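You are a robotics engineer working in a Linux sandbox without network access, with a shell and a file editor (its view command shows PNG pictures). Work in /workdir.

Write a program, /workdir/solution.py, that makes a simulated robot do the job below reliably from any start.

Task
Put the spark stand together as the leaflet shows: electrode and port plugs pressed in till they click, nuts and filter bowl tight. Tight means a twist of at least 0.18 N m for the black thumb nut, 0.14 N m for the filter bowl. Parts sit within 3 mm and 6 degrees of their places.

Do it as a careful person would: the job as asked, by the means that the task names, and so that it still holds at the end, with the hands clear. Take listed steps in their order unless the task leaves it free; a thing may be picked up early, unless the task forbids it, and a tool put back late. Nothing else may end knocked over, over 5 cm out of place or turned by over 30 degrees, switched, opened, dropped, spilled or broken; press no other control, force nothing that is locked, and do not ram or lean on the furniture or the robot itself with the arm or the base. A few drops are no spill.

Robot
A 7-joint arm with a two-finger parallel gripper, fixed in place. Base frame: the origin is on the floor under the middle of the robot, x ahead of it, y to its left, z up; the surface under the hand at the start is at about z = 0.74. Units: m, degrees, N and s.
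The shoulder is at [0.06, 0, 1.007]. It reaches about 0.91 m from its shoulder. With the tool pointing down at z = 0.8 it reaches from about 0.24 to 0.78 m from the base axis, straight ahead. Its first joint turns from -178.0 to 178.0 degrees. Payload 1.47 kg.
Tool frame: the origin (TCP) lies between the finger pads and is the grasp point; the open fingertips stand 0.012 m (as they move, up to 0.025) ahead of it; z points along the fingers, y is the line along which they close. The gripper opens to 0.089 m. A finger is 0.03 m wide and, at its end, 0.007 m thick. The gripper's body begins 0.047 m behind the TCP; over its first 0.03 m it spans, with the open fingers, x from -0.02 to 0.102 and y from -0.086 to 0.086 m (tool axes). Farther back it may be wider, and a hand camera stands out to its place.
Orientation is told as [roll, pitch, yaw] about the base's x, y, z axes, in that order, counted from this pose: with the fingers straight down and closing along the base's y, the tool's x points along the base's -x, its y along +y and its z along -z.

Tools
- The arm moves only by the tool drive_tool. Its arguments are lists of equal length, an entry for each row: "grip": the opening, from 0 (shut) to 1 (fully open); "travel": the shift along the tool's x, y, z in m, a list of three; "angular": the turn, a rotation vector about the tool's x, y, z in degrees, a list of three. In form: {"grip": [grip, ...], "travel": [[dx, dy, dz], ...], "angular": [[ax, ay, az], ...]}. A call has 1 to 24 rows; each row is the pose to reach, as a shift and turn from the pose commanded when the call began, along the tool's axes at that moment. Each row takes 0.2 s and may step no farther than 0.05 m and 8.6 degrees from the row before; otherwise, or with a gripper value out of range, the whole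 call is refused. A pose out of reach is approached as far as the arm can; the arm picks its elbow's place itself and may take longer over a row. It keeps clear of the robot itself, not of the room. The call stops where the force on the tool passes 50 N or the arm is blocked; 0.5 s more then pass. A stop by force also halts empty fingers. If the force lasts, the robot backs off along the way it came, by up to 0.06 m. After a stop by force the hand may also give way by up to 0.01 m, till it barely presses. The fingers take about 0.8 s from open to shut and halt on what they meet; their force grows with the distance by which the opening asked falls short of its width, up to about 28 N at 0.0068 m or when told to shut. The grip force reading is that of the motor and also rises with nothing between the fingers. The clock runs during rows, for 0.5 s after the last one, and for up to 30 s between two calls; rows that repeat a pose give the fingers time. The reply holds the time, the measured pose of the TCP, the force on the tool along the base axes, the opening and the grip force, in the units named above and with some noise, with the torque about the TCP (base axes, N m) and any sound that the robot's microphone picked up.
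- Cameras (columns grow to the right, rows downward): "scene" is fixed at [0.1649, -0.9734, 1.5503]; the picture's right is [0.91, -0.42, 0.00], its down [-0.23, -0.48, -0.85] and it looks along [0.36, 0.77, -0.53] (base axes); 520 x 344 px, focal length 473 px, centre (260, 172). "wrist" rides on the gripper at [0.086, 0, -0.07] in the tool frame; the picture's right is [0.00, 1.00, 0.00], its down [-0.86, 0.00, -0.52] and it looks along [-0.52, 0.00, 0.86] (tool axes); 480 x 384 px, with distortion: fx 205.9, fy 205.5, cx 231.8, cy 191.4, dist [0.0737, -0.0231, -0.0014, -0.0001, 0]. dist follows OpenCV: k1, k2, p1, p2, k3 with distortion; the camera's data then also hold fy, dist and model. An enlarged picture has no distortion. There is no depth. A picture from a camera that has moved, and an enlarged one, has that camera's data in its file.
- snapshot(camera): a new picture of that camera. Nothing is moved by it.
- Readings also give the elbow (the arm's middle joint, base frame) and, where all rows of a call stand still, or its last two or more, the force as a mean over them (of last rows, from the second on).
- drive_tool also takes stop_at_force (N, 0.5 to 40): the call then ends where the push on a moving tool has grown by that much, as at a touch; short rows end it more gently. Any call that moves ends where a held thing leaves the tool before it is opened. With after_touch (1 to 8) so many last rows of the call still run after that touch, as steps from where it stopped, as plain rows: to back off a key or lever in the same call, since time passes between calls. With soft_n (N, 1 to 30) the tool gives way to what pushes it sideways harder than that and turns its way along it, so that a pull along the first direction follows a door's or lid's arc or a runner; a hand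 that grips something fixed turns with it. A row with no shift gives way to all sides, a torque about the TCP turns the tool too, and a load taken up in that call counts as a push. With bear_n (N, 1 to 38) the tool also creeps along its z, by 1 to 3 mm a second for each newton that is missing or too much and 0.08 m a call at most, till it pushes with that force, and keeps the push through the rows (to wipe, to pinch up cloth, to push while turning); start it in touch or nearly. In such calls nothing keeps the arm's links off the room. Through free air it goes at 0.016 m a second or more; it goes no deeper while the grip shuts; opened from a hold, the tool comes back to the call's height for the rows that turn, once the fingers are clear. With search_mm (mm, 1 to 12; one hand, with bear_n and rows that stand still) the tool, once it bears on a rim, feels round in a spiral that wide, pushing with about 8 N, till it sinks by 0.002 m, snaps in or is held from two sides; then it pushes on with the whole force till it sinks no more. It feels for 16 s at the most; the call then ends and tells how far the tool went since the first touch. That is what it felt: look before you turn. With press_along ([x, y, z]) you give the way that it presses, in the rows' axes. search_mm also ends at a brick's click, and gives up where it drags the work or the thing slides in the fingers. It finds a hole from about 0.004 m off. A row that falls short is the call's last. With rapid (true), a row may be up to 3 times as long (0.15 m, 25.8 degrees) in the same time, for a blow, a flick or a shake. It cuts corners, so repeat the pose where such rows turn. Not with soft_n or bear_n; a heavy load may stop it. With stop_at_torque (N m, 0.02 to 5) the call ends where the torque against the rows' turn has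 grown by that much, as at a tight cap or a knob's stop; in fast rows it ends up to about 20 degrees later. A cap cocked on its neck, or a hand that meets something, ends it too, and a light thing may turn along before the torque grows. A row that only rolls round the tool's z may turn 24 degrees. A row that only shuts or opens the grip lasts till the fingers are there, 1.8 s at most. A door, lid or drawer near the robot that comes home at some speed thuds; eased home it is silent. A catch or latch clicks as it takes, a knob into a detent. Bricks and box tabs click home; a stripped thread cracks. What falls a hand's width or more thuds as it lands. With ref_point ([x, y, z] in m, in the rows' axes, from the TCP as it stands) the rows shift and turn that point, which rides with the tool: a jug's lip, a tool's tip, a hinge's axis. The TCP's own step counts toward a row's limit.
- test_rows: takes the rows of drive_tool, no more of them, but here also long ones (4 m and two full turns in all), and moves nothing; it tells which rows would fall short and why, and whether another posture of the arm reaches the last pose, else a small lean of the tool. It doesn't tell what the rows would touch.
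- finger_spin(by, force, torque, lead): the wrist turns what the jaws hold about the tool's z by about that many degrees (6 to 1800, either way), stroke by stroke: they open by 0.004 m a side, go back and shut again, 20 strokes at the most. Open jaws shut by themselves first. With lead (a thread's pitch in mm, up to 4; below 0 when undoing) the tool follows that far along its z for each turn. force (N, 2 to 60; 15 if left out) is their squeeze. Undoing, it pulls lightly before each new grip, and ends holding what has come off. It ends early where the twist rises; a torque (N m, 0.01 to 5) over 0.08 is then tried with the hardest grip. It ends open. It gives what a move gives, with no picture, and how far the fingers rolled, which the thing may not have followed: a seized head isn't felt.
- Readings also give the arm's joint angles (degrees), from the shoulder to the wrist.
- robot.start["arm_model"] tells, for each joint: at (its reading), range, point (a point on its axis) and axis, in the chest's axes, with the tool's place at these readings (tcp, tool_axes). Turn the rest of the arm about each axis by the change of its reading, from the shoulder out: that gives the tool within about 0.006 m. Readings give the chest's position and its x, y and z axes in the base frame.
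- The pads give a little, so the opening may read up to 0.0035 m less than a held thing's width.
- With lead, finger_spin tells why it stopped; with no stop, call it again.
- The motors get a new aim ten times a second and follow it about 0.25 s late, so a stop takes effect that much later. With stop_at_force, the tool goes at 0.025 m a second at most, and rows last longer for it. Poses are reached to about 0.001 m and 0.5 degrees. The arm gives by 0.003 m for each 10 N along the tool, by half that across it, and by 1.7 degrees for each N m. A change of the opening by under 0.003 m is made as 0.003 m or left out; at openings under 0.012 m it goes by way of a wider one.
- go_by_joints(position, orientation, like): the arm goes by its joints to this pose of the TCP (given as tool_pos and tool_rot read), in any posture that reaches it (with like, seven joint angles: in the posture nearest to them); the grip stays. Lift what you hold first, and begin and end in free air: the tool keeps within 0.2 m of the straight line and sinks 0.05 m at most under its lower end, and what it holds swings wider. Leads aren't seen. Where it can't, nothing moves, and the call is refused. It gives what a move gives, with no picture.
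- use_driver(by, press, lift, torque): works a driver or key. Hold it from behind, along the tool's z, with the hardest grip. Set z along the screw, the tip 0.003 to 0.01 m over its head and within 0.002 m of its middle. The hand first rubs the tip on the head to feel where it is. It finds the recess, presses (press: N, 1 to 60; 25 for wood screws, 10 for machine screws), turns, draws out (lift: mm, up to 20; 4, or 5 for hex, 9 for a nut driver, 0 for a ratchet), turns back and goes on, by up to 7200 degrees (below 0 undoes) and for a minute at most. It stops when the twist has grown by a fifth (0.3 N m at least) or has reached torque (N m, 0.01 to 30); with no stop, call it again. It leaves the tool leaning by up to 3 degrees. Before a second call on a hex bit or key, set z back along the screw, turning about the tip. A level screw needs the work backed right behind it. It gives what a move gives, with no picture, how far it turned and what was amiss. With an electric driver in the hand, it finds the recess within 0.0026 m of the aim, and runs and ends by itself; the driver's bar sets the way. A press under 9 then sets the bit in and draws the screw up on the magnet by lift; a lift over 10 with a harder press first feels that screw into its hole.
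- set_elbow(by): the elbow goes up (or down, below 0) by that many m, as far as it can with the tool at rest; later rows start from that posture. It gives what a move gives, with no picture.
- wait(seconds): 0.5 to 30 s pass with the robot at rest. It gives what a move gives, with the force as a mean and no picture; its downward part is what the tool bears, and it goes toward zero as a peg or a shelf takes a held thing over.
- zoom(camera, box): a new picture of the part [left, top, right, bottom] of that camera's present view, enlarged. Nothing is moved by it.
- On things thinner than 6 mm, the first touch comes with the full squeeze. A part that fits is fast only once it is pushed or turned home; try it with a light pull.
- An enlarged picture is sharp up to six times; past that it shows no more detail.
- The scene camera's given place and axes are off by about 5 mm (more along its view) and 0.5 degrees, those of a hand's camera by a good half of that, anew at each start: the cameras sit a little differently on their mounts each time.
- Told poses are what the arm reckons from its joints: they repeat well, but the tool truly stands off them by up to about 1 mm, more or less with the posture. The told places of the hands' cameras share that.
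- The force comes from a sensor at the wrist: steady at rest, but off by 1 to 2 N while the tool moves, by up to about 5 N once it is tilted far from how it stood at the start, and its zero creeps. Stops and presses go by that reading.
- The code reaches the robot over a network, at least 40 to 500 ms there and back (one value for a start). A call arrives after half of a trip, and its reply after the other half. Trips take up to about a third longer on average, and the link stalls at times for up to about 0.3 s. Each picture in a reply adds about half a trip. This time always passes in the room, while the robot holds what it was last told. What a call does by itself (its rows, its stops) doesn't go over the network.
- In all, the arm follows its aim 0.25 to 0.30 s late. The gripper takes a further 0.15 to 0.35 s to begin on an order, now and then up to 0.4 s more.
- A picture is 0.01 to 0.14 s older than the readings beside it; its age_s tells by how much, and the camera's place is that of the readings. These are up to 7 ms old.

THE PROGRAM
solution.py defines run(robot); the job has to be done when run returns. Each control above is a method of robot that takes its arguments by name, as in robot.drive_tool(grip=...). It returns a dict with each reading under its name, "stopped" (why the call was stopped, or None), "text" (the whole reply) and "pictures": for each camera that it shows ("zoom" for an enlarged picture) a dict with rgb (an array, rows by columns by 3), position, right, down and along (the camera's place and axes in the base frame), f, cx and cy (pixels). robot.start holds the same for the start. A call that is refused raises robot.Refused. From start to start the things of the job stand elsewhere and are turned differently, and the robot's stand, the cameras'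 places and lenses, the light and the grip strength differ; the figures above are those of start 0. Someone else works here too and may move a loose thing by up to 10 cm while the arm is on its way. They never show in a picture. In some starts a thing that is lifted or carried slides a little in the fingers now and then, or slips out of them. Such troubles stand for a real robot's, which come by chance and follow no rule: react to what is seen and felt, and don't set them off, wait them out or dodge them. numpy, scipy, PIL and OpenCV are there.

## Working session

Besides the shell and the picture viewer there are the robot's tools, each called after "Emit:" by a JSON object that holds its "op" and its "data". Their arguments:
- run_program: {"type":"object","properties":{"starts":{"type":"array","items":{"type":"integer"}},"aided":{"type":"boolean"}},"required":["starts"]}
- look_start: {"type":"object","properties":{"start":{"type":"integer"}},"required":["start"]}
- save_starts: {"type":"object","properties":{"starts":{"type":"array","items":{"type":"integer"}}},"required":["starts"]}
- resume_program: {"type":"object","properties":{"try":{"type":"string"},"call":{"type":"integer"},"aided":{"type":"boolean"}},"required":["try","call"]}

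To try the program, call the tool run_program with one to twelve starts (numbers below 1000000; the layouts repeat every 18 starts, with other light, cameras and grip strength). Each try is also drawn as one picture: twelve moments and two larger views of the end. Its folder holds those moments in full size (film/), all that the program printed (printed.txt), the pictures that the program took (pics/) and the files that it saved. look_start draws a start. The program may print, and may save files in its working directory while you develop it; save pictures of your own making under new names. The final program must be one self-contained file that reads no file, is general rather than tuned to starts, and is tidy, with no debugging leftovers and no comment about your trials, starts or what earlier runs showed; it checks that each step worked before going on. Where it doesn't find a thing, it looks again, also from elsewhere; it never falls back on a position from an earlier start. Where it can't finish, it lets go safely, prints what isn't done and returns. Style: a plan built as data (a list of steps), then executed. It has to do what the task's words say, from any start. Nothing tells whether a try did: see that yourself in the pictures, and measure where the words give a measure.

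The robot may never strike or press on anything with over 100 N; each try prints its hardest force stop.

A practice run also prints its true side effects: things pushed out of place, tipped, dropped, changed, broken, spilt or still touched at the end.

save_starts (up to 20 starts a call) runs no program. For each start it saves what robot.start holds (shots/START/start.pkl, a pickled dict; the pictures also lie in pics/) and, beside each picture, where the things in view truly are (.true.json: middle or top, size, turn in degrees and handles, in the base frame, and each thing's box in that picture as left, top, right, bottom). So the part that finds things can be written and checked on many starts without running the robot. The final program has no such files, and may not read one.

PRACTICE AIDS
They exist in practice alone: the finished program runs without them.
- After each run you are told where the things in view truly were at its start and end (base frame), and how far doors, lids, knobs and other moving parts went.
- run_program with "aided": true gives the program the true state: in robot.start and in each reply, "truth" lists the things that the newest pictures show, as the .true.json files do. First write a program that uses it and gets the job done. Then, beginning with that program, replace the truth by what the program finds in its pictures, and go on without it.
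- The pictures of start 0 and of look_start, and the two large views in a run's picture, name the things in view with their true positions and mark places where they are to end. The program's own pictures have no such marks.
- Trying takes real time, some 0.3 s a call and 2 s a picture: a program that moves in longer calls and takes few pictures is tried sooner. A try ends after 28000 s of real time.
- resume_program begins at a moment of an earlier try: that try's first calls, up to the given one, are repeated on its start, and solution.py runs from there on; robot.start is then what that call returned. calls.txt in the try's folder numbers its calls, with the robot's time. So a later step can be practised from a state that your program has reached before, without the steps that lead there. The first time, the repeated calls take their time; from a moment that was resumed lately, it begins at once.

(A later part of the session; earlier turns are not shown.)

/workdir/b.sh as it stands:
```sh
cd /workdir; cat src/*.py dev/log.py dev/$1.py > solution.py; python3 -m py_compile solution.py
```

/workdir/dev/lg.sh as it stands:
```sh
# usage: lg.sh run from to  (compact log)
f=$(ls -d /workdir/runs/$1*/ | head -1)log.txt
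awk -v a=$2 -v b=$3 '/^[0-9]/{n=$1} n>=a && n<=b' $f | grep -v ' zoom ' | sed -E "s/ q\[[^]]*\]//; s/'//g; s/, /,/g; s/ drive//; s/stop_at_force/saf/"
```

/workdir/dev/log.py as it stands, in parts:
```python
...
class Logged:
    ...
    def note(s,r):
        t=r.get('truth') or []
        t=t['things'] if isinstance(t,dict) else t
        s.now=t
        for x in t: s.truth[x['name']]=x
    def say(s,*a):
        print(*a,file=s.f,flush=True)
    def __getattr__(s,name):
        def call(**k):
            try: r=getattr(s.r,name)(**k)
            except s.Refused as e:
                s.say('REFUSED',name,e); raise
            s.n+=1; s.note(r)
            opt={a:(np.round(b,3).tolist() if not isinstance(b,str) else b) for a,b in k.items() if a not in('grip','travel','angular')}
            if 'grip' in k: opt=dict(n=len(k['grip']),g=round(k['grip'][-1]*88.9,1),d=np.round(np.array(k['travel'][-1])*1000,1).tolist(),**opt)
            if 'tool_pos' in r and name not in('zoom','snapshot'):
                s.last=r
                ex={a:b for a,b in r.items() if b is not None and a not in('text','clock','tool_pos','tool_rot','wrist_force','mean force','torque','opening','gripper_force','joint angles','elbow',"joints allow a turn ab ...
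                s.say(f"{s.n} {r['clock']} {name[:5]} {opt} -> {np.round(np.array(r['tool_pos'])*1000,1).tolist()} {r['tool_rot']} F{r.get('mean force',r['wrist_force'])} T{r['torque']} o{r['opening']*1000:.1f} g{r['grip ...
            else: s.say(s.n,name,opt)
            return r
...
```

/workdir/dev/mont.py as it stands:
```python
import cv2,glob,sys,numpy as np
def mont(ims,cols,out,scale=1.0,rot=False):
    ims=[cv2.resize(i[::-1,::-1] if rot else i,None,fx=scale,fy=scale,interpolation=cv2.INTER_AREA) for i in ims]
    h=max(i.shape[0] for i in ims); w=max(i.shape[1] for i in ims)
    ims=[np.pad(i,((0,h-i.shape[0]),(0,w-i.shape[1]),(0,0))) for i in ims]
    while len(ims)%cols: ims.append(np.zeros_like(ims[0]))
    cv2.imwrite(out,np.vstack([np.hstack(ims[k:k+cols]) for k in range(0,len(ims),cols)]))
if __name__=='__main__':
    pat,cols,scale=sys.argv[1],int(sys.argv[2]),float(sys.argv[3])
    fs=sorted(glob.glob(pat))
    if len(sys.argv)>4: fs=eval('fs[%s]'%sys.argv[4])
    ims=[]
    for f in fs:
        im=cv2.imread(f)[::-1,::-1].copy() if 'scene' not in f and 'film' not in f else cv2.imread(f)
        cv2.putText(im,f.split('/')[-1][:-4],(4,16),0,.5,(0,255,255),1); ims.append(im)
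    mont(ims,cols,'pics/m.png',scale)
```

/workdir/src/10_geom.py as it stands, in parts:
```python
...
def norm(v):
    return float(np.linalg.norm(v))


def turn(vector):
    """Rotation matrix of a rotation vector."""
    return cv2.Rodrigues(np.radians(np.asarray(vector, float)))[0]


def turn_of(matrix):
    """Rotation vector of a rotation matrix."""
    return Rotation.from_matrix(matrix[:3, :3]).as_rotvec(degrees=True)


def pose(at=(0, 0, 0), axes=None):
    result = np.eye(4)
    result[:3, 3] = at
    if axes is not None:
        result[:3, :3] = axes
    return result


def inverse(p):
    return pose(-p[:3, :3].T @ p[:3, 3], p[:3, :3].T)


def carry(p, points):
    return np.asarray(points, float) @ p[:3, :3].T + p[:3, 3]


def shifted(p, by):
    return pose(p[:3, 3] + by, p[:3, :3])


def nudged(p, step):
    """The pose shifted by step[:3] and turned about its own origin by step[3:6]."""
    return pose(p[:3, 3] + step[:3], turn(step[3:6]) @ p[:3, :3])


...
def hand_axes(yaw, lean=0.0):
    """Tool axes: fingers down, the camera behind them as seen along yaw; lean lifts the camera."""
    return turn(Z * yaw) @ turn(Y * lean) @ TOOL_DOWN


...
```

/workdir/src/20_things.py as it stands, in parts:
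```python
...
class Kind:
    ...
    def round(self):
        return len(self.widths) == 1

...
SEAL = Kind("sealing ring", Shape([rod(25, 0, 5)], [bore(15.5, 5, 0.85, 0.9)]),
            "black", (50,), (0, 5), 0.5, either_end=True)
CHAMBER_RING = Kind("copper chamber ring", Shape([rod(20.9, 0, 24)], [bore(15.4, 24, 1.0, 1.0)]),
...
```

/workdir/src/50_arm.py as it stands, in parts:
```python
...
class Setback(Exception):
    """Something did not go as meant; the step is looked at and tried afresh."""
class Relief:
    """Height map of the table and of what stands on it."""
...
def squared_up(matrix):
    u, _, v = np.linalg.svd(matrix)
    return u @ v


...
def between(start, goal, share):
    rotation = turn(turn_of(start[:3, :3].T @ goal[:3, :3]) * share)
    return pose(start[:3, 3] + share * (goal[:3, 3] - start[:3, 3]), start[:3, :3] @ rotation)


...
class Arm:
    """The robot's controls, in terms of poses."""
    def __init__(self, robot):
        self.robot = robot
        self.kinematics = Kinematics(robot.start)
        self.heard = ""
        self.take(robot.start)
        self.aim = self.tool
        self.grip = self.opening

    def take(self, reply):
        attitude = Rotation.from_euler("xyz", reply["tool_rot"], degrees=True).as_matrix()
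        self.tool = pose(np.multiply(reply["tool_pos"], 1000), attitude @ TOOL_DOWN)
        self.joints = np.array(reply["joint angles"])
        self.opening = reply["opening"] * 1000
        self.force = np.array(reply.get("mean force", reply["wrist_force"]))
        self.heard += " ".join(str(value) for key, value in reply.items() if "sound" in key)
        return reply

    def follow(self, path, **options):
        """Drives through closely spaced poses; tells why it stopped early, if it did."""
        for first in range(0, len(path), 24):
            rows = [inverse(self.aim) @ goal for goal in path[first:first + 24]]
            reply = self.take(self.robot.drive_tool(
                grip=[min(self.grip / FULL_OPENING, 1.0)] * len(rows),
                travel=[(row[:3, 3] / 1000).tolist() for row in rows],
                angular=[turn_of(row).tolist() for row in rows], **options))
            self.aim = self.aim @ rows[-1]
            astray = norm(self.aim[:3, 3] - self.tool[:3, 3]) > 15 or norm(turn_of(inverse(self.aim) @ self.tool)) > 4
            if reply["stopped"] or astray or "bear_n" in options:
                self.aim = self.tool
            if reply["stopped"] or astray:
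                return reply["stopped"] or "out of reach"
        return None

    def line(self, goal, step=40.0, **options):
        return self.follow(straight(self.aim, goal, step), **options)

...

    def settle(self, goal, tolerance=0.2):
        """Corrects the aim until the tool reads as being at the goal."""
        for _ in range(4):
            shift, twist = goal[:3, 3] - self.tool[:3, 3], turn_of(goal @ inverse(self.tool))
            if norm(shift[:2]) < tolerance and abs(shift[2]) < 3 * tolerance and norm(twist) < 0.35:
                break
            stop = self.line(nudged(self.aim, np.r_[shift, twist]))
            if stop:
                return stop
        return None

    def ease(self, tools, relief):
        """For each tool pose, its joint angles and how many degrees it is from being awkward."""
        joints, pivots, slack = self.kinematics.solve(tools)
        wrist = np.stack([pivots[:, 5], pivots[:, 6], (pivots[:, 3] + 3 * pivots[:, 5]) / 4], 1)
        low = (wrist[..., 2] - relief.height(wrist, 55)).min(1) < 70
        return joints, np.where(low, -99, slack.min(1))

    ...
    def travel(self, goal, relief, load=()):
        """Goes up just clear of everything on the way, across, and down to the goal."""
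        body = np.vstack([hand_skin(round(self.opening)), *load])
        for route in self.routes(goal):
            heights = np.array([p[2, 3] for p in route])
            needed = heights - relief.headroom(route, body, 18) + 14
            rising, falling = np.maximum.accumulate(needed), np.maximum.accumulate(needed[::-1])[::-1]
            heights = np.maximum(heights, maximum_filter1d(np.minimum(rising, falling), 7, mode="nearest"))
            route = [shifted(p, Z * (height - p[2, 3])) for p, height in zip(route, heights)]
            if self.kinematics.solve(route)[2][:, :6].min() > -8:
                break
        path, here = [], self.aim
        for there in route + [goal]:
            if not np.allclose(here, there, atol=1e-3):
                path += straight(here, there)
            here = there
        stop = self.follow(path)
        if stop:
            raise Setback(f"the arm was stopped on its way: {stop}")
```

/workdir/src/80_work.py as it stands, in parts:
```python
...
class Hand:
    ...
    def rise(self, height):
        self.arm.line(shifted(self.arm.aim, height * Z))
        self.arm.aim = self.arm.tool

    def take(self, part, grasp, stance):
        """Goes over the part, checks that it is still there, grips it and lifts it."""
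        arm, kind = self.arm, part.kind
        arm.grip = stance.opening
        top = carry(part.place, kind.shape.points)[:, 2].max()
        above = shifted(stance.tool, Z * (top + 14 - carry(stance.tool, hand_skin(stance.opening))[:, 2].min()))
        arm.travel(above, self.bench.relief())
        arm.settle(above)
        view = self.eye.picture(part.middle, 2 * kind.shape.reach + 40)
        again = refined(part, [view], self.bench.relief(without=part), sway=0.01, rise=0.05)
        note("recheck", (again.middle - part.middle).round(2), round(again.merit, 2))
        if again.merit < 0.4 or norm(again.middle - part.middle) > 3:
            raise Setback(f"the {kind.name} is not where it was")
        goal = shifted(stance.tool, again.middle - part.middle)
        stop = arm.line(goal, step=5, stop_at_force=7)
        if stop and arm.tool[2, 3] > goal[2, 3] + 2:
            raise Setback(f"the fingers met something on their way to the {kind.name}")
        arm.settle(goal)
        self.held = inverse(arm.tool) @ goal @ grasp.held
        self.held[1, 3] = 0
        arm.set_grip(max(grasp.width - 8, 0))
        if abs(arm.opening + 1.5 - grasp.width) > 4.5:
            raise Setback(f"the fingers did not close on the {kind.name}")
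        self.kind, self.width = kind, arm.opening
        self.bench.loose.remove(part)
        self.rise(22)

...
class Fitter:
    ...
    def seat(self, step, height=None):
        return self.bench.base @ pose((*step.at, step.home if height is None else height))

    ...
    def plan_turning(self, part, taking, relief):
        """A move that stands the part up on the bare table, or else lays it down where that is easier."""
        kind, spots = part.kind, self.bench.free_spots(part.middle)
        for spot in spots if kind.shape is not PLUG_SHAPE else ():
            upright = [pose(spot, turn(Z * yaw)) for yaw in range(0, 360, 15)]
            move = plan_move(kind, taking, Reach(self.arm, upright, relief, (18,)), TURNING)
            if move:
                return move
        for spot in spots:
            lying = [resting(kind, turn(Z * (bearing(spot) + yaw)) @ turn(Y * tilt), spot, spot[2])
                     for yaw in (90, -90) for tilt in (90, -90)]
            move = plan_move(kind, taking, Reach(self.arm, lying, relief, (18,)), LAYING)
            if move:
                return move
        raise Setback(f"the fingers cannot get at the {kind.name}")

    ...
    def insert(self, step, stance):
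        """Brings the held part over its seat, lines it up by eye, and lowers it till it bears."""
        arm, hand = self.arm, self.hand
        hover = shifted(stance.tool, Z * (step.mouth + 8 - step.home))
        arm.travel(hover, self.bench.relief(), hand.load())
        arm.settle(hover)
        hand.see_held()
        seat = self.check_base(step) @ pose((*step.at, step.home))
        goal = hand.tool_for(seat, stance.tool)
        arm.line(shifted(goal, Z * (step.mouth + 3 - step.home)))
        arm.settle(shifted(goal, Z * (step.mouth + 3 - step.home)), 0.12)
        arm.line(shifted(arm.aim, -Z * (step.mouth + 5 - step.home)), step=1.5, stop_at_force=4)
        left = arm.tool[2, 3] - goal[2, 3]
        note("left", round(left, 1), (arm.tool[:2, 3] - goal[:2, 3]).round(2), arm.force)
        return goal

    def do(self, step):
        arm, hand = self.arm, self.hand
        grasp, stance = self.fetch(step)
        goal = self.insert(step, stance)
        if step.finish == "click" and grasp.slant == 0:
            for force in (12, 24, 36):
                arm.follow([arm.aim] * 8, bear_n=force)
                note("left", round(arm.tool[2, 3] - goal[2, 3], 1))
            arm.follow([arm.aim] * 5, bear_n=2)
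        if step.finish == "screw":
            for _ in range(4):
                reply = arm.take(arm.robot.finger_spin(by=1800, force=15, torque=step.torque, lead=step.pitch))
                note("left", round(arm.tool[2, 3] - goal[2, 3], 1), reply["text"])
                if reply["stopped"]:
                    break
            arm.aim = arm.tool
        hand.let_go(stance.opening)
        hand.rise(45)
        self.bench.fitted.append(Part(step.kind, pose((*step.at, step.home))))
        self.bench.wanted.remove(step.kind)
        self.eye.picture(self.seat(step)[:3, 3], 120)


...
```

```bash
cd /workdir; sh dev/lg.sh 009 31 95 | cut -c1-230; sed -n 1,3p runs/009_start18/calls.txt; ls runs/009_start18/pics | head -40 | tr '\n' ' '
```

```text
31 96.5 {n: 12,g: 48.0,d: [0.2,0.2,31.6]} -> [540.3,354.5,821.3] [0.1,-0.2,-149.9] F[0.2,0.1,-0.2] T[-0.01,0.03,0.01] o48.4 g0.0 
32 97.7 {n: 1,g: 48.0,d: [-0.9,0.5,-0.7]} -> [539.6,352.9,823.0] [0.1,0.3,-150.0] F[0.1,0.2,-0.2] T[-0.02,0.02,0.0] o48.4 g0.0 
33 99.0 {n: 1,g: 48.0,d: [0.5,-0.5,1.0]} -> [539.5,353.9,821.4] [-0.4,-0.2,-150.0] F[0.0,0.1,-0.2] T[0.0,0.0,0.01] o48.4 g0.1 
34 100.2 {n: 1,g: 48.0,d: [0.1,0.4,-0.6]} -> [540.0,353.2,822.7] [0.1,-0.1,-150.0] F[0.1,0.1,-0.2] T[-0.01,0.02,0.01] o48.4 g0.1 
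35 101.4 {n: 1,g: 48.0,d: [0.0,-0.4,0.7]} -> [539.2,353.8,821.3] [0.1,0.3,-150.0] F[0.2,0.3,-0.2] T[-0.03,0.03,0.01] o48.4 g0.0 
# recheck [-0.15  0.1   0.  ] 0.81
37 104.4 {n: 6,g: 48.0,d: [0.1,-0.2,25.7],saf: 7} -> [539.4,354.1,795.4] [0.1,0.3,-150.0] F[0.2,0.2,0.1] T[-0.02,0.03,0.02] o48.4 g0.1 
38 105.6 {n: 1,g: 48.0,d: [-0.0,0.5,-0.3]} -> [540.3,353.3,796.0] [0.1,-0.2,-150.0] F[0.1,0.1,-0.1] T[-0.02,0.03,0.01] o48.4 g0.1 
39 106.8 {n: 1,g: 48.0,d: [-0.4,-0.7,0.3]} -> [539.5,354.4,795.8] [0.1,-0.2,-150.0] F[0.2,0.0,-0.3] T[0.0,0.03,0.01] o48.4 g0.0 
40 108.0 {n: 1,g: 48.0,d: [-0.2,0.7,0.1]} -> [539.1,353.1,795.9] [-0.3,0.3,-150.1] F[0.2,-0.1,-0.2] T[0.01,0.04,0.01] o48.4 g0.1 
41 109.2 {n: 1,g: 48.0,d: [0.8,-0.2,0.2]} -> [539.8,354.0,796.1] [0.2,-0.2,-150.1] F[0.0,0.0,-0.4] T[0.0,0.02,0.01] o48.4 g0.1 
42 111.6 {n: 2,g: 22.0,d: [0.0,0.0,0.0]} -> [539.7,353.8,795.9] [0.2,-0.2,-150.1] F[0.14,-0.04,-0.23] T[0.0,0.03,0.01] o29.6 g27.8 
43 113.0 {n: 1,g: 22.0,d: [-0.1,-0.0,-22.0]} -> [539.9,353.5,817.3] [0.2,-0.2,-150.1] F[0.1,0.1,-0.8] T[-0.01,0.02,0.01] o29.6 g27.8 
44 117.0 {n: 15,g: 22.0,d: [-42.2,312.6,-14.9]} -> [659.9,61.9,832.9] [-0.2,0.1,-122.1] F[0.3,-0.1,-0.5] T[0.01,0.03,0.0] o29.6 g27.5 
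45 118.2 {n: 1,g: 22.0,d: [-0.7,-0.4,-0.5]} -> [659.5,62.0,832.9] [-0.3,0.1,-122.2] F[0.2,-0.1,-0.9] T[0.01,0.03,0.01] o29.6 g27.2 
46 119.4 {n: 1,g: 22.0,d: [-0.6,-0.0,-0.5]} -> [658.7,61.6,833.8] [0.2,-0.1,-122.2] F[0.1,-0.1,-1.0] T[0.01,0.01,0.01] o29.6 g27.5 
47 120.7 {n: 1,g: 22.0,d: [0.2,0.4,0.4]} -> [659.1,60.6,833.1] [0.2,-0.1,-122.2] F[-0.1,-0.1,-1.0] T[0.02,0.0,0.01] o29.6 g27.8 
48 121.9 {n: 1,g: 22.0,d: [0.8,-0.5,-0.3]} -> [659.3,62.1,833.5] [-0.3,0.0,-122.2] F[0.0,0.0,-1.1] T[0.01,0.02,0.01] o29.6 g27.5 
# held [ 0.18 -0.04 -0.04 -0.03  0.05  0.  ] 0.76 [ 0.15 -0.04  0.03 -0.06  0.39  0.  ] 0.77
# base [ 0.04 -0.25  0.27] -0.03 0.77
51 124.8 {n: 1,g: 22.0,d: [0.3,0.6,5.3]} -> [659.9,62.2,827.9] [0.1,-0.2,-122.1] F[0.4,0.0,-0.7] T[0.0,0.04,0.01] o29.6 g27.7 
52 126.0 {n: 1,g: 22.0,d: [-1.0,-0.2,-1.1]} -> [658.8,61.1,829.6] [0.0,-0.2,-122.2] F[0.0,0.1,-0.8] T[-0.02,0.0,0.01] o29.6 g27.5 
53 127.2 {n: 1,g: 22.0,d: [0.5,0.1,0.6]} -> [659.9,61.8,828.1] [0.0,-0.2,-122.1] F[0.2,0.1,-1.0] T[-0.01,0.03,0.01] o29.6 g26.9 
54 128.4 {n: 1,g: 22.0,d: [-0.7,-0.4,-0.9]} -> [658.7,61.2,829.7] [0.5,-0.4,-122.2] F[0.0,-0.1,-0.8] T[0.01,0.01,0.01] o29.6 g27.9 
55 129.6 {n: 1,g: 22.0,d: [0.5,0.3,0.7]} -> [659.4,61.3,828.8] [0.0,-0.2,-122.1] F[0.1,0.2,-0.8] T[-0.04,0.02,0.0] o29.6 g27.4 
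56 134.3 {n: 16,g: 22.0,d: [0.1,-0.1,23.0],saf: 4} -> [659.9,61.2,808.0] [0.0,-0.2,-122.2] F[0.1,-0.1,0.0] T[0.03,-0.01,0.01] o29.6 g27.8 {stopped: "stopped in row 16: the force on the tool changed by as much as was asked; the com
# left -0.0 [ 0.72 -0.27] [ 0.1 -0.1  0. ]
57 136.1 {n: 2,g: 42.0,d: [0.0,0.0,0.0]} -> [659.9,61.2,808.0] [0.0,-0.2,-122.2] F[0.02,-0.04,-0.1] T[0.0,0.01,0.01] o42.1 g0.0 
58 137.5 {n: 2,g: 42.0,d: [-0.2,0.0,-45.0]} -> [658.7,61.5,852.2] [0.0,-0.2,-122.2] F[0.0,0.1,-0.7] T[-0.01,0.0,0.01] o42.1 g0.0 
# truth [([0.66,0.061,0.779],0)]
# ===== brass electrode
60 140.9 {n: 8,g: 42.0,d: [42.2,-149.2,6.3]} -> [554.9,176.9,846.3] [-0.1,29.9,-97.7] F[0.9,-0.3,-0.1] T[0.04,0.11,0.05] o42.1 g0.0 
62 144.4 {n: 8,g: 42.0,d: [63.3,-0.0,14.9]} -> [563.3,238.6,864.8] [0.0,-14.8,-97.8] F[-0.2,0.1,-0.2] T[0.0,-0.02,0.03] o42.1 g0.2 
# found brass electrode [562.2 230.2 780.4] 0 0.82
# move 0 [0,0,2]
64 148.5 {n: 8,g: 30.0,d: [-2.9,0.0,21.4]} -> [562.6,229.3,845.4] [0.0,0.2,-150.3] F[0.3,-0.1,-0.3] T[0.02,0.04,0.01] o30.0 g0.1 
65 149.9 {n: 1,g: 30.0,d: [0.1,-0.9,0.8]} -> [562.2,230.5,844.1] [0.0,-0.3,-149.7] F[0.1,0.4,-0.3] T[-0.07,0.02,0.01] o30.0 g0.1 
66 151.1 {n: 1,g: 30.0,d: [-0.2,0.3,-0.5]} -> [562.2,230.5,844.8] [0.0,0.2,-149.7] F[0.1,-0.1,-0.2] T[0.02,0.01,0.01] o30.0 g0.1 
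67 152.3 {n: 1,g: 30.0,d: [-0.2,0.3,0.2]} -> [562.2,230.5,844.8] [0.0,0.2,-150.2] F[0.1,-0.1,-0.1] T[0.02,0.02,0.02] o30.0 g0.1 
68 153.7 {n: 1,g: 30.0,d: [-0.2,0.3,0.2]} -> [562.5,229.3,844.5] [0.0,-0.3,-150.2] F[0.2,0.0,-0.1] T[0.0,0.03,0.01] o30.0 g0.1 
# recheck [ 0.05 -0.05  0.  ] 0.81
70 156.6 {n: 6,g: 30.0,d: [0.6,0.1,29.0],saf: 7} -> [562.6,229.7,815.5] [0.0,0.1,-150.2] F[-0.2,0.0,-0.3] T[-0.01,-0.03,0.01] o30.0 g0.0 
71 157.8 {n: 1,g: 30.0,d: [-0.1,-0.5,0.7]} -> [562.2,230.5,814.5] [0.0,0.1,-149.7] F[0.2,0.0,-0.4] T[0.0,0.03,0.01] o30.0 g0.1 
72 159.1 {n: 1,g: 30.0,d: [-0.1,0.4,-0.3]} -> [562.8,229.5,814.5] [0.0,0.1,-150.2] F[0.2,-0.1,-0.3] T[0.01,0.03,0.01] o30.0 g0.1 
73 160.3 {n: 1,g: 30.0,d: [-0.2,-0.8,-0.3]} -> [562.0,230.6,815.3] [0.0,-0.4,-149.7] F[-0.1,0.1,-0.3] T[-0.01,0.0,0.01] o30.0 g0.1 
74 161.5 {n: 1,g: 30.0,d: [-0.0,0.5,0.5]} -> [562.0,230.4,814.6] [0.0,0.1,-150.2] F[0.0,0.1,-0.1] T[0.0,0.01,0.01] o30.0 g0.1 
75 163.5 {n: 2,g: 4.0,d: [0.0,0.0,0.0]} -> [561.9,230.5,814.5] [0.0,0.1,-150.2] F[0.09,0.1,-0.27] T[0.0,0.03,0.01] o12.1 g19.0 
76 164.7 {n: 1,g: 4.0,d: [0.0,-0.0,-22.0]} -> [561.7,230.1,835.9] [0.0,0.0,-150.2] F[0.0,0.1,-1.2] T[0.0,0.01,0.01] o12.1 g19.2 
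77 167.8 {n: 10,g: 4.0,d: [0.8,194.7,-28.8]} -> [659.8,61.7,865.5] [0.0,0.0,-122.2] F[0.0,0.2,-0.4] T[-0.03,0.0,0.01] o12.1 g19.2 
78 169.0 {n: 1,g: 4.0,d: [-0.5,-0.5,0.8]} -> [658.6,61.2,865.2] [0.0,0.0,-122.2] F[0.1,-0.1,-0.5] T[0.02,0.02,0.01] o12.1 g19.4 
79 170.2 {n: 1,g: 4.0,d: [0.6,0.3,0.5]} -> [659.5,62.0,864.7] [0.0,0.0,-122.2] F[0.2,0.0,-0.7] T[0.01,0.03,0.01] o12.1 g19.1 
80 171.4 {n: 1,g: 4.0,d: [-0.6,-0.1,0.0]} -> [658.6,61.2,864.8] [0.0,0.0,-122.2] F[0.0,0.1,-0.7] T[0.0,0.01,0.01] o12.1 g18.9 
81 172.6 {n: 1,g: 4.0,d: [0.6,0.3,0.1]} -> [659.9,61.6,864.3] [0.0,0.0,-122.2] F[0.1,0.1,-0.6] T[0.0,0.02,0.0] o12.1 g19.6 
# held [-0.42 -0.03 -0.06  0.01 -0.01  0.  ] 0.64 [-1.61  0.   -2.56  0.01  5.1  -0.  ] 0.33
# base [ 0.1  -0.15  0.11] 0.0 0.77
84 175.4 {n: 1,g: 4.0,d: [0.2,0.1,3.6]} -> [660.1,61.3,860.8] [0.0,0.0,-122.2] F[0.1,0.2,-0.7] T[-0.02,0.02,0.01] o12.1 g19.1 
85 176.6 {n: 1,g: 4.0,d: [-0.1,-0.7,1.3]} -> [659.1,62.2,859.5] [0.2,0.4,-122.2] F[0.1,0.0,-0.6] T[0.01,0.01,0.01] o12.1 g19.8 
86 177.8 {n: 1,g: 4.0,d: [-0.3,0.6,0.0]} -> [660.0,61.5,859.0] [0.0,0.0,-122.2] F[0.1,0.1,-0.5] T[-0.01,0.02,0.01] o12.1 g19.1 
87 179.1 {n: 1,g: 4.0,d: [-0.2,-0.6,-0.5]} -> [658.6,61.8,860.3] [0.0,0.0,-122.2] F[0.3,-0.1,-0.7] T[0.01,0.06,0.01] o12.1 g19.1 
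88 180.3 {n: 1,g: 4.0,d: [0.3,0.8,0.8]} -> [659.8,61.4,858.8] [0.0,0.0,-122.2] F[0.1,0.2,-0.7] T[-0.02,0.02,0.02] o12.1 g19.1 
89 186.1 {n: 24,g: 4.0,d: [-0.1,0.1,36.0],saf: 4} -> [659.7,61.8,824.3] [0.0,0.0,-122.2] F[-0.7,-0.3,2.1] T[0.02,0.07,0.01] o12.1 g18.9 
90 187.8 {n: 2,g: 4.0,d: [-0.0,0.0,3.0],saf: 4} -> [660.0,61.8,824.2] [0.0,0.0,-122.2] F[0.1,0.0,0.6] T[0.0,0.04,0.0] o12.1 g18.9 {stopped: "stopped in row 2: the force on the tool changed by as much as was asked; the commanded po
# left 1.7 [0.56 0.15] [0.1 0.  0.6]
91 190.4 {n: 8,g: 4.0,d: [0.0,0.0,0.0],bear_n: 12} -> [660.7,62.0,823.9] [0.1,0.2,-122.2] F[-3.74,-0.15,9.86] T[0.01,0.19,0.01] o12.1 g19.2 
# left 1.4
92 193.1 {n: 8,g: 4.0,d: [0.0,0.0,0.0],bear_n: 24} -> [660.9,62.4,821.7] [0.2,0.4,-122.1] F[-9.54,-0.54,21.44] T[0.01,0.46,0.01] o12.1 g20.1 
# left -0.8
93 195.7 {n: 8,g: 4.0,d: [0.0,0.0,0.0],bear_n: 36} -> [660.1,62.2,820.8] [0.1,0.1,-122.1] F[-19.34,-2.16,34.37] T[-0.05,0.69,0.05] o11.7 g20.4 {heard: snap}
# left -1.7
94 197.7 {n: 5,g: 4.0,d: [0.0,0.0,0.0],bear_n: 2} -> [660.0,62.2,820.8] [0.0,0.1,-122.1] F[-4.62,0.31,8.06] T[0.03,0.09,0.02] o11.7 g19.3 
95 199.5 {n: 2,g: 24.0,d: [0.0,0.0,0.0]} -> [660.2,61.3,820.9] [0.0,0.1,-122.1] F[-0.2,0.27,0.71] T[-0.03,0.08,0.01] o24.2 g0.0 
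1 5.0 s drive_tool
2 5.5 s zoom
3 8.6 s drive_tool
000_scene.json 000_scene.png 000_wrist.json 000_wrist.png 003_zoom.json 003_zoom.png 005_zoom.json 005_zoom.png 006_zoom.json 006_zoom.png 007_zoom.json 007_zoom.png 010_zoom.json 010_zoom.png 013_zoom.json 013_zoom.png 015_zoom.json 015_zoom.png 019_zoom.json 019_zoom.png 022_zoom.json 022_zoom.png 024_zoom.json 024_zoom.png 027_zoom.json 027_zoom.png 031_zoom.json 031_zoom.png 034_zoom.json 034_zoom.png 037_zoom.json 037_zoom.png 039_zoom.json 039_zoom.png 046_zoom.json 046_zoom.png 062_zoom.json 062_zoom.png 063_zoom.json 063_zoom.png 
```

```bash
cd /workdir; grep -m1 'stopped in row 16' runs/009_start18/log.txt | cut -c180-600; cat > dev/x2.py <<'E'
def run(robot):
    robot=Logged(robot); arm=Arm(robot); np.set_printoptions(precision=2,suppress=True,linewidth=200)
    g=pose((600,30,900),hand_axes(-122)); arm.travel(g,Relief([],800))
    def rep(t): robot.say('#',t,(arm.tool[:3,3]-arm.aim[:3,3]),turn_of(arm.tool@inverse(arm.aim)),arm.joints)
    rep('t')
    for i in range(2): arm.line(arm.aim); rep('still')
    for i in range(8): arm.line(shifted(arm.aim,X*.3)); rep('+x')
    for i in range(8): arm.line(shifted(arm.aim,-X*.3)); rep('-x')
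    for d in (Z*10,-Z*10,X*10,Y*10,-Y*10,Z*10,Z*10):
        arm.line(shifted(g,d)); arm.line(g); rep('from %s'%d)
    for i in range(6): arm.line(shifted(arm.aim,-Z*3),step=1.5); rep('-z')
E
sh b.sh x2
```

```text
 36, 7, 94, -6, 51, -48] {'stopped': "stopped in row 16: the force on the tool changed by as much as was asked; the commanded pose now lies on the row's line, as far along as the tool got", 'stopped in row 16': "the force on the tool changed by as much as was asked; the commanded pose now lies on the row's line, as far along as the tool got"}
```

Emit:
{"op": "run_program", "data": {"starts": [18]}}

```text
start 18: the program crashed; ended at 55 s after 39 calls; force stops 0; side effects: none; picture: runs/010_start18/film.png
truly, at the start (base frame, m): spark stand base middle [0.647, 0.01, 0.788], turned -92.0 degrees; ceramic insulator middle [0.54, 0.354, 0.767], turned -96.0 degrees; sealing ring middle [0.632, 0.234, 0.762], turned -91.0 degrees; copper chamber ring middle [0.634, 0.329, 0.762], turned -91.0 degrees; sample table plate middle [0.71, 0.277, 0.764], turned -91.0 degrees; window slide middle [0.64, -0.3, 0.771], turned -90.0 degrees; filter cartridge middle [0.62, -0.167, 0.768], turned -55.0 degrees; brass electrode middle [0.562, 0.23, 0.779], turned -91.0 degrees; black thumb nut middle [0.672, -0.222, 0.757], turned 37.0 degrees; black thumb nut middle [0.712, -0.158, 0.757], turned -8.0 degrees; filter bowl middle [0.566, -0.21, 0.771], turned 2.0 degrees; blue port plug middle [0.544, -0.156, 0.759], turned 72.0 degrees; red port plug middle [0.752, -0.34, 0.759], turned 21.0 degrees; plug stand middle [0.565, -0.262, 0.756], turned -90.0 degrees; plug stand middle [0.565, -0.317, 0.756], turned -90.0 degrees; argon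 line board middle [0.64, -0.25, 0.75], turned -90.0 degrees
truly, at the end (base frame, m): spark stand base middle [0.647, 0.01, 0.788], turned -92.0 degrees; ceramic insulator middle [0.54, 0.354, 0.767], turned -96.0 degrees; sealing ring middle [0.632, 0.234, 0.762], turned -91.0 degrees; copper chamber ring middle [0.634, 0.329, 0.762], turned -91.0 degrees; sample table plate middle [0.71, 0.277, 0.764], turned -91.0 degrees; filter cartridge middle [0.62, -0.167, 0.768], turned -55.0 degrees; brass electrode middle [0.562, 0.23, 0.779], turned -91.0 degrees; black thumb nut middle [0.672, -0.222, 0.757], turned 37.0 degrees; black thumb nut middle [0.712, -0.158, 0.757], turned -8.0 degrees; filter bowl middle [0.566, -0.21, 0.771], turned 2.0 degrees; blue port plug middle [0.544, -0.156, 0.759], turned 72.0 degrees; red port plug middle [0.752, -0.34, 0.759], turned 21.0 degrees; electrode rest middle [0.562, 0.23, 0.759], turned -91.0 degrees; spark chamber board middle [0.638, 0.278, 0.75], turned -91.0 degrees; spark stand leaflet middle [0.901, 0.002, 0.873], turned -88.0 degrees; argon line board middle [0.64, -0.25, 0.75], turned -90.0 degrees
Traceback (most recent call last):
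  File "solution.py", line 1660, in run
    for i in range(6): arm.line(shifted(arm.aim,-Z*3),step=1.5); rep('-z')
                       ~~~~~~~~^^^^^^^^^^^^^^^^^^^^^^^^^^^^^^^^
  File "solution.py", line 978, in line
    return self.follow(straight(self.aim, goal, step), **options)
                       ~~~~~~~~^^^^^^^^^^^^^^^^^^^^^^
  File "solution.py", line 936, in straight
    count = max(norm(goal[:3, 3] - start[:3, 3]) / step, norm(turn_of(inverse(start) @ goal)) / 7.5)
                                                              ~~~~~~~^^^^^^^^^^^^^^^^^^^^^^^
  File "solution.py", line 37, in turn_of
    return Rotation.from_matrix(matrix[:3, :3]).as_rotvec(degrees=True)
           ~~~~~~~~~~~~~~~~~~~~^^^^^^^^^^^^^^^^
  File "scipy/spatial/transform/_rotation.pyx", line 1143, in scipy.spatial.transform._rotation.Rotation.from_matrix
ValueError: Non-positive determinant (left-handed or null coordinate frame) in rotation matrix 0: [[0. 0. 0.]
 [0. 0. 0.]
 [0. 0. 0.]].
```

```bash
cd /workdir; grep '^#' runs/010_start18/log.txt | sed -E 's/ +/ /g'
```

```text
# t [-0.2 0.9 -0.3] [-0.08 0.05 0.2 ] [-12.3 17.9 17.3 106.4 -6.4 56.7 -50.5]
# still [-0.4 0.4 -0.2] [-0.08 0.05 0. ] [-12.3 17.8 17.2 106.4 -6.3 56.7 -50.4]
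# still [-0.4 0.4 -0.2] [-0.08 0.05 0. ] [-12.3 17.8 17.2 106.4 -6.3 56.7 -50.4]
# +x [-0.7 0.4 -0.2] [-0.08 0.05 0. ] [-12.3 17.8 17.2 106.4 -6.3 56.7 -50.4]
# +x [ 0.5 0.2 -0.1] [-0.08 0.05 0. ] [-12.3 18.1 17.2 106.1 -6.4 56.8 -50.4]
# +x [0.1 0.2 0. ] [-0.08 0.05 0. ] [-12.3 18.1 17.2 106.1 -6.4 56.8 -50.4]
# +x [-0.1 0.2 0. ] [-0.08 0.05 0. ] [-12.3 18.1 17.2 106.1 -6.4 56.8 -50.4]
# +x [ 0.1 0.7 -0.3] [-0.08 0.05 0. ] [-12.2 18.2 17.2 105.9 -6.5 56.8 -50.3]
# +x [-0.2 0.7 -0.2] [-0.08 0.05 0. ] [-12.2 18.2 17.2 105.9 -6.5 56.8 -50.3]
# +x [ 0.4 -0.4 0. ] [-0.08 0.05 0. ] [-12.3 18.3 17.2 105.7 -6.5 56.9 -50.4]
# +x [0.1 0.1 0.1] [-0.08 0.05 0. ] [-12.2 18.3 17.2 105.7 -6.5 56.9 -50.3]
# -x [0.4 0. 0.1] [-0.08 0.05 0. ] [-12.2 18.3 17.2 105.7 -6.5 56.9 -50.3]
# -x [0.7 0.1 0.1] [-0.08 0.05 0. ] [-12.2 18.3 17.2 105.7 -6.5 56.9 -50.3]
# -x [1. 0.1 0.1] [-0.08 0.05 0. ] [-12.2 18.3 17.2 105.7 -6.5 56.9 -50.3]
# -x [-0.3 0.6 -0.1] [-0.14 -0.03 0. ] [-12.3 18.1 17.2 106.1 -6.4 56.8 -50.3]
# -x [-0. 0.6 -0.2] [-0.08 0.05 0. ] [-12.3 18.1 17.2 106.1 -6.4 56.8 -50.3]
# -x [ 0.3 0.6 -0.2] [-0.08 0.05 0. ] [-12.3 18.1 17.2 106.1 -6.4 56.8 -50.3]
# -x [-0.1 -0.1 -0.1] [-0.14 -0.03 0. ] [-12.3 17.9 17.2 106.3 -6.3 56.7 -50.4]
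# -x [ 0.2 0. -0.2] [-0.08 0.05 0. ] [-12.3 17.9 17.2 106.3 -6.3 56.7 -50.4]
# from [ 0. 0. 10.] [ 0.2 -0.1 0.4] [-0.08 0.05 0. ] [-12.3 17.9 17.1 106.3 -6.3 56.8 -50.4]
# from [ -0. -0. -10.] [-0.3 -0.2 -0.2] [-0.14 -0.03 0. ] [-12.3 17.8 17.1 106.4 -6.3 56.6 -50.5]
# from [10. 0. 0.] [-0.2 0.1 -0.2] [-0.08 0.05 -0. ] [-12.2 17.8 17.1 106.4 -6.3 56.7 -50.5]
# from [ 0. 10. 0.] [ 0.3 0.8 -0.1] [-0.08 0.05 -0. ] [-12.1 17.9 17. 106.3 -6.3 56.7 -50.4]
# from [ -0. -10. -0.] [-0.4 0.02 -0.3 ] [-0.08 0.05 -0. ] [-12.1 17.9 16.9 106.3 -6.3 56.7 -50.4]
# from [ 0. 0. 10.] [-0.1 0.1 -0.8] [-0.08 0.05 0. ] [-12.1 17.8 16.9 106.3 -6.2 56.8 -50.5]
# from [ 0. 0. 10.] [-0. 0.3 -1.15] [-0.08 0.05 0. ] [-12.1 17.6 16.9 106. -6.1 57.3 -50.5]
# -z [-0.1 0.3 -1.83] [-0.08 0.05 0. ] [-12. 17.6 16.9 106.1 -6.1 57.2 -50.5]
# -z [-0. 0.3 -1.73] [-0.08 0.05 0. ] [-12.1 17.6 16.9 106.1 -6.1 57.2 -50.5]
# -z [-0. 0.3 -1.73] [-0.08 0.05 -0. ] [-12.1 17.6 16.9 106.1 -6.1 57.2 -50.5]
# -z [-0. 0.3 -1.73] [-0.08 0.05 -0. ] [-12.1 17.6 16.9 106.1 -6.1 57.2 -50.5]
# -z [-0. 0.3 -1.73] [-0.08 0.05 -0. ] [-12.1 17.6 16.9 106.1 -6.1 57.2 -50.5]
```

```bash
cd /workdir; python3 - <<'E'
p='/workdir/src/50_arm.py'; s=open(p).read()
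s=s.replace("            self.aim = self.aim @ rows[-1]\n","            last = path[first + len(rows) - 1]\n            self.aim = pose(last[:3, 3], squared_up(last[:3, :3]))\n")
open(p,'w').write(s)
E
cat > dev/x2.py <<'E'
def run(robot):
    robot=Logged(robot); arm=Arm(robot); np.set_printoptions(precision=2,suppress=True,linewidth=200)
    g=pose((600,30,900),hand_axes(-122)); arm.travel(g,Relief([],800)); arm.line(g)
    def seq(name,cmds,idx):
        o=[]
        for c in cmds:
            arm.line(g@pose(c[:3],turn(c[3:]))); e=inverse(g)@arm.tool; m=np.r_[e[:3,3],turn_of(e)]
            o.append('%.2f:'%c[idx[0]]+','.join('%.1f'%m[i] for i in idx))
        robot.say('#',name,' '.join(o))
    ramp=np.r_[np.arange(0,3.1,.25),np.arange(2.75,-.1,-.25)]; E=np.eye(6)
    seq('x',[E[0]*r for r in ramp],[0,1])
    seq('y',[E[1]*r for r in ramp],[1,0])
    seq('z',[E[2]*r for r in ramp[::2]],[2,0,1])
    seq('ry',[E[4]*r*.4 for r in ramp[::2]],[4,0,1])
    seq('rz',[E[5]*r*.4 for r in ramp[::2]],[5,0,1])
    seq('Z',[E[2]*r for r in np.arange(0,41,4)],[2,0,1])
E
sh b.sh x2
```

```text
(no output)
```

Emit:
{"op": "run_program", "data": {"starts": [18]}}

```text
start 18: the program ran to its end; ended at 132 s after 103 calls; force stops 0; side effects: none; picture: runs/011_start18/film.png
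truly, at the start (base frame, m): spark stand base middle [0.647, 0.01, 0.788], turned -92.0 degrees; ceramic insulator middle [0.54, 0.354, 0.767], turned -96.0 degrees; sealing ring middle [0.632, 0.234, 0.762], turned -91.0 degrees; copper chamber ring middle [0.634, 0.329, 0.762], turned -91.0 degrees; sample table plate middle [0.71, 0.277, 0.764], turned -91.0 degrees; window slide middle [0.64, -0.3, 0.771], turned -90.0 degrees; filter cartridge middle [0.62, -0.167, 0.768], turned -55.0 degrees; brass electrode middle [0.562, 0.23, 0.779], turned -91.0 degrees; black thumb nut middle [0.672, -0.222, 0.757], turned 37.0 degrees; black thumb nut middle [0.712, -0.158, 0.757], turned -8.0 degrees; filter bowl middle [0.566, -0.21, 0.771], turned 2.0 degrees; blue port plug middle [0.544, -0.156, 0.759], turned 72.0 degrees; red port plug middle [0.752, -0.34, 0.759], turned 21.0 degrees; plug stand middle [0.565, -0.262, 0.756], turned -90.0 degrees; plug stand middle [0.565, -0.317, 0.756], turned -90.0 degrees; argon line board middle [0.64, -0.25, 0.75], turned -90.0 degrees
truly, at the end (base frame, m): spark stand base middle [0.647, 0.01, 0.788], turned -92.0 degrees; ceramic insulator middle [0.54, 0.354, 0.767], turned -96.0 degrees; sealing ring middle [0.632, 0.234, 0.762], turned -91.0 degrees; copper chamber ring middle [0.634, 0.329, 0.762], turned -91.0 degrees; sample table plate middle [0.71, 0.277, 0.764], turned -91.0 degrees; filter cartridge middle [0.62, -0.167, 0.768], turned -55.0 degrees; brass electrode middle [0.562, 0.23, 0.779], turned -91.0 degrees; black thumb nut middle [0.672, -0.222, 0.757], turned 37.0 degrees; black thumb nut middle [0.712, -0.158, 0.757], turned -8.0 degrees; filter bowl middle [0.566, -0.21, 0.771], turned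 2.0 degrees; blue port plug middle [0.544, -0.156, 0.759], turned 72.0 degrees; red port plug middle [0.752, -0.34, 0.759], turned 21.0 degrees; electrode rest middle [0.562, 0.23, 0.759], turned -91.0 degrees; spark chamber board middle [0.638, 0.278, 0.75], turned -91.0 degrees; spark stand leaflet middle [0.901, 0.002, 0.873], turned -88.0 degrees; argon line board middle [0.64, -0.25, 0.75], turned -90.0 degrees
```

```bash
cd /workdir; grep '^#' runs/011_start18/log.txt | sed -E 's/ +/ /g'
```

```text
# x 0.00:0.1,-0.6 0.25:0.1,-0.6 0.50:0.1,-0.6 0.75:1.1,-0.2 1.00:1.1,-0.2 1.25:1.1,-0.2 1.50:1.1,-0.2 1.75:1.1,-0.2 2.00:2.0,0.2 2.25:2.0,0.3 2.50:2.0,0.3 2.75:2.0,0.3 3.00:2.4,-0.9 2.75:2.3,-0.8 2.50:2.3,-0.8 2.25:2.3,-0.8 2.00:1.7,0.5 1.75:1.7,0.3 1.50:1.1,-0.1 1.25:1.2,-0.2 1.00:1.2,-0.2 0.75:1.2,-0.2 0.50:1.2,-0.2 0.25:1.2,-0.2 0.00:0.0,-0.5
# y 0.00:-0.6,0.1 0.25:0.4,-0.6 0.50:0.1,-0.2 0.75:0.1,-0.2 1.00:0.1,-0.2 1.25:1.3,0.5 1.50:1.4,0.6 1.75:1.4,0.6 2.00:1.4,0.6 2.25:2.4,0.1 2.50:2.4,0.2 2.75:2.4,0.2 3.00:2.4,0.2 2.75:2.4,0.2 2.50:2.3,0.3 2.25:2.4,0.2 2.00:2.4,0.2 1.75:1.3,0.7 1.50:1.4,0.5 1.25:1.4,0.5 1.00:1.4,0.5 0.75:0.1,0.1 0.50:0.1,-0.0 0.25:0.1,-0.0 0.00:0.1,-0.0
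# z 0.00:0.1,-0.0,0.1 0.50:0.1,-0.0,0.1 1.00:1.2,0.2,-0.1 1.50:1.1,0.2,-0.0 2.00:2.4,0.0,0.0 2.50:2.2,0.1,-0.1 3.00:3.2,0.2,-0.0 2.50:3.0,0.2,-0.0 2.00:2.0,0.1,0.0 1.50:1.2,0.2,-0.1 1.00:1.5,0.1,-0.3 0.50:0.5,-0.1,-0.2 0.00:0.6,-0.1,-0.2
# ry 0.00:-0.1,-0.1,-0.2 0.20:-0.1,-0.1,-0.2 0.40:0.4,-0.2,-0.3 0.60:0.6,-0.3,-0.1 0.80:0.6,-0.2,-0.2 1.00:1.0,-0.4,-0.2 1.20:1.0,-0.4,-0.2 1.00:1.0,-0.4,-0.2 0.80:1.0,-0.4,-0.2 0.60:0.6,-0.2,-0.2 0.40:0.6,-0.2,-0.2 0.20:0.6,-0.2,-0.2 0.00:-0.1,-0.1,-0.2
# rz 0.00:-0.0,-0.1,-0.2 0.20:-0.0,-0.2,-0.3 0.40:0.5,-0.2,-0.3 0.60:0.5,-0.2,-0.3 0.80:0.5,-0.2,-0.3 1.00:1.0,-0.2,-0.3 1.20:1.0,-0.2,-0.3 1.00:1.0,-0.2,-0.3 0.80:1.0,-0.2,-0.3 0.60:0.5,-0.2,-0.3 0.40:0.5,-0.2,-0.3 0.20:0.5,-0.2,-0.3 0.00:-0.0,0.1,-0.3
# Z 0.00:-0.1,-0.0,-0.4 4.00:4.1,0.0,-0.1 8.00:8.1,0.0,-0.1 12.00:12.1,-0.2,-0.3 16.00:15.8,0.1,-0.1 20.00:20.2,0.0,0.0 24.00:24.0,0.4,0.1 28.00:28.3,0.2,0.1 32.00:32.0,0.3,0.3 36.00:36.5,0.2,0.3 40.00:39.8,0.1,-0.3
```

```bash
cd /workdir; sh dev/lg.sh 009 96 130 | grep -E 'g: 4[0-9]' | cut -c1-200 | sed -n '3,7p'; grep -n zoom runs/009_start18/log.txt | sed -n '17,34p' | cut -d' ' -f1 | tr '\n' ' '; python3 dev/mont.py 'runs/009_start18/pics/*zoom.png' 5 0.62 '15:30'
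```

```text
115 235.0 {n: 14,g: 42.0,d: [-12.5,-206.5,16.9]} -> [492.9,81.9,795.3] [-0.1,55.3,-79.0] F[1.5,-0.5,-0.1] T[0.04,0.12,0.12] o49.5 g27.5 
117 237.0 {n: 1,g: 42.0,d: [-9.4,-0.0,5.9]} -> [492.8,80.9,784.1] [-0.1,55.1,-79.0] F[1.8,-0.5,0.0] T[0.02,0.15,0.16] o49.5 g27.4 
118 240.3 {n: 11,g: 42.0,d: [-9.0,-0.0,6.3],saf: 3} -> [492.6,81.0,775.3] [-0.2,55.1,-79.0] F[1.5,-0.6,0.5] T[0.01,0.15,0.15] o49.5 g27.0 {stopped: "stopped in row 11: the force on the tool changed by
66:49 68:50 79:59 83:61 85:63 93:69 107:82 109:83 128:97 132:99 134:101 142:107 152:116 159:122 161:124 166:127 177:137 184:143 
```

View /workdir/pics/m.png

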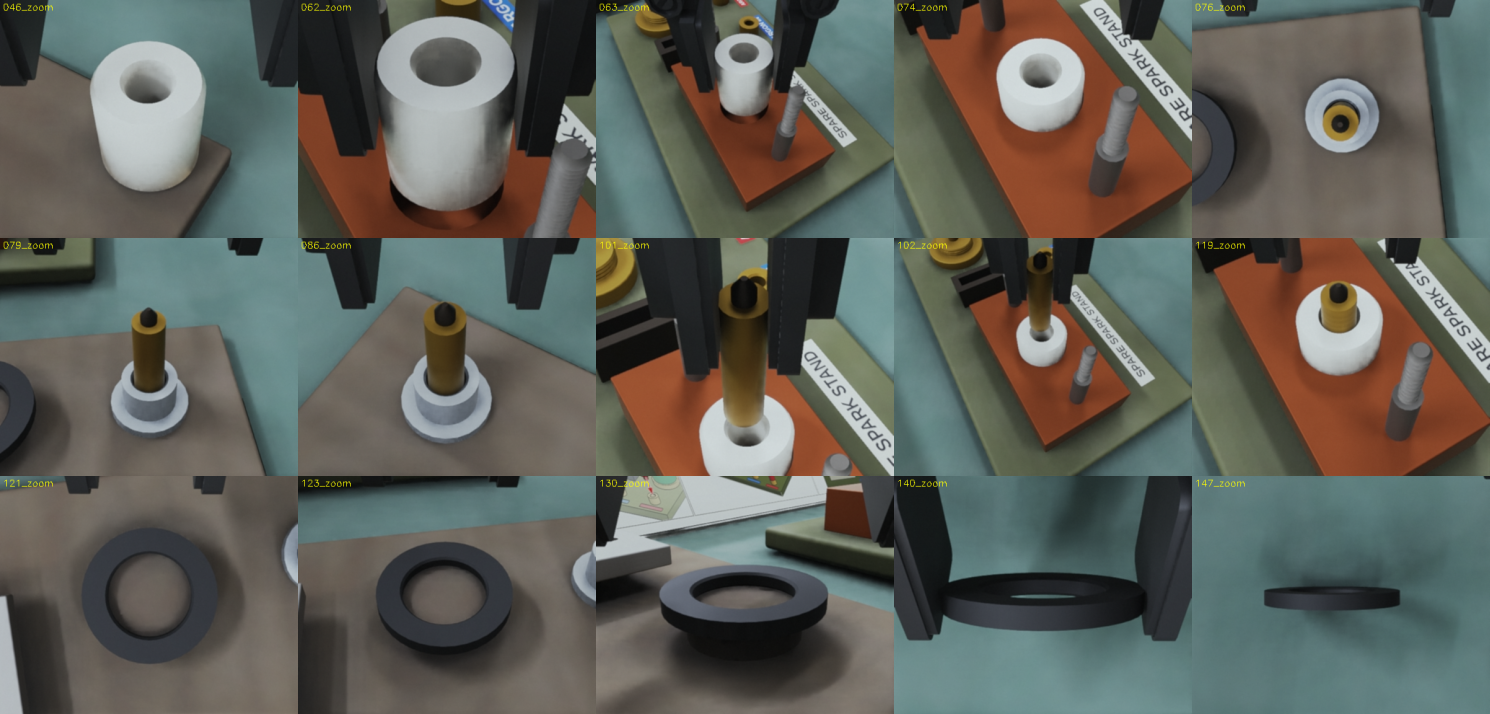

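```bash
cd /workdir; python3 - <<'E'
p='/workdir/src/50_arm.py'; s=open(p).read()
s=s.replace('''        self.aim = self.tool
        self.grip = self.opening
''','''        self.aim, self.checks = self.tool, 3
        self.grip = self.opening
''')
s=s.replace('''            if reply["stopped"] or astray or "bear_n" in options:
                self.aim = self.tool
''','''            if reply["stopped"] or astray or "bear_n" in options or "soft_n" in options:
                self.lose_aim()
''')
a=s.index("    def settle("); b=s.index("    def ease(")
s=s[:a]+'''    def lose_aim(self):
        """The robot has changed its commanded pose by itself; the measured one stands in for it."""
        self.aim, self.checks = self.tool, 0

    def check_aim(self):
        """In free air the tool is where it was told to be, so its reading improves the aim."""
        self.checks += 1
        self.aim = between(self.aim, self.tool, max(1 / self.checks, 0.25))

    def line_up(self, goal, point=None):
        """Goes to the goal as nearly as the motors' whole millimetres allow.

        Given a point ahead of the tool, a slight tilt takes up what it is still off sideways.
        """
        reference = np.zeros(3) if point is None else point
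        stop = self.line(goal)
        for _ in range(3):
            miss = carry(goal, reference) - carry(self.tool, reference)
            if stop or abs(miss).max() < 0.7:
                break
            stop = self.line(shifted(self.aim, np.where(abs(miss) > 0.6, np.rint(miss), 0)))
        miss = (carry(goal, reference) - carry(self.tool, reference)) * (1, 1, 0)
        if point is not None and not stop and norm(miss) > 0.25:
            lever = self.tool[:3, :3] @ point
            tilt = np.degrees(np.cross(lever, miss) / (lever @ lever)).clip(-1, 1) * (1, 1, 0)
            stop = self.line(nudged(self.aim, np.r_[0, 0, 0, tilt]))
        return stop

'''+s[b:]
s=s.replace('''            raise Setback(f"the arm was stopped on its way: {stop}")
''','''            raise Setback(f"the arm was stopped on its way: {stop}")
        self.check_aim()
''')
s=s.replace('''if "sound" in key)''','''if key == "heard")''').replace('''" ".join(str(value) for key, value in reply.items() if key == "heard")''','''str(reply.get("heard") or "")''')
open(p,'w').write(s)
p='/workdir/src/80_work.py'; s=open(p).read()
s=s.replace('''        self.arm.aim = self.arm.tool
''','''        self.arm.check_aim()
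''')
s=s.replace("        arm.settle(above)\n","").replace("        arm.settle(goal)\n","        arm.line_up(goal)\n").replace("        arm.settle(hover)\n","")
s=s.replace('''        arm.line(shifted(goal, Z * (step.mouth + 3 - step.home)))
        arm.settle(shifted(goal, Z * (step.mouth + 3 - step.home)), 0.12)
''','''        foot = carry(inverse(goal), seat[:3, 3])
        arm.line_up(shifted(goal, Z * (step.mouth + 3 - step.home)), foot)
        note("miss", (carry(arm.tool, foot) - seat[:3, 3])[:2].round(2))
''')
s=s.replace("arm.follow([arm.aim] * 8, bear_n=force)","arm.follow([arm.aim] * 8, bear_n=force, soft_n=3)")
s=s.replace("            arm.aim = arm.tool\n","            arm.lose_aim()\n")
s=s.replace("        for spot in spots:\n            lying","        for spot in spots if kind.height > 10 else ():\n            lying")
open(p,'w').write(s)
p='/workdir/src/20_things.py'; s=open(p).read()
s=s.replace('"black", (50,), (0, 5), 0.5,','"black", (50,), (0, 5), 1.3,')
open(p,'w').write(s)
p='/workdir/dev/log.py'; s=open(p).read()
s=s.replace("if b is not None and a not in(","if b is not None and not a.startswith('stopped in') and a not in(").replace("ex or '')","str(ex or '').replace('the force on the tool changed by as much as was asked; the commanded pose now lies on the row\\'s line, as far along as the tool got','touch'))")
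open(p,'w').write(s)
E
sh b.sh x1
```

```text
(no output)
```

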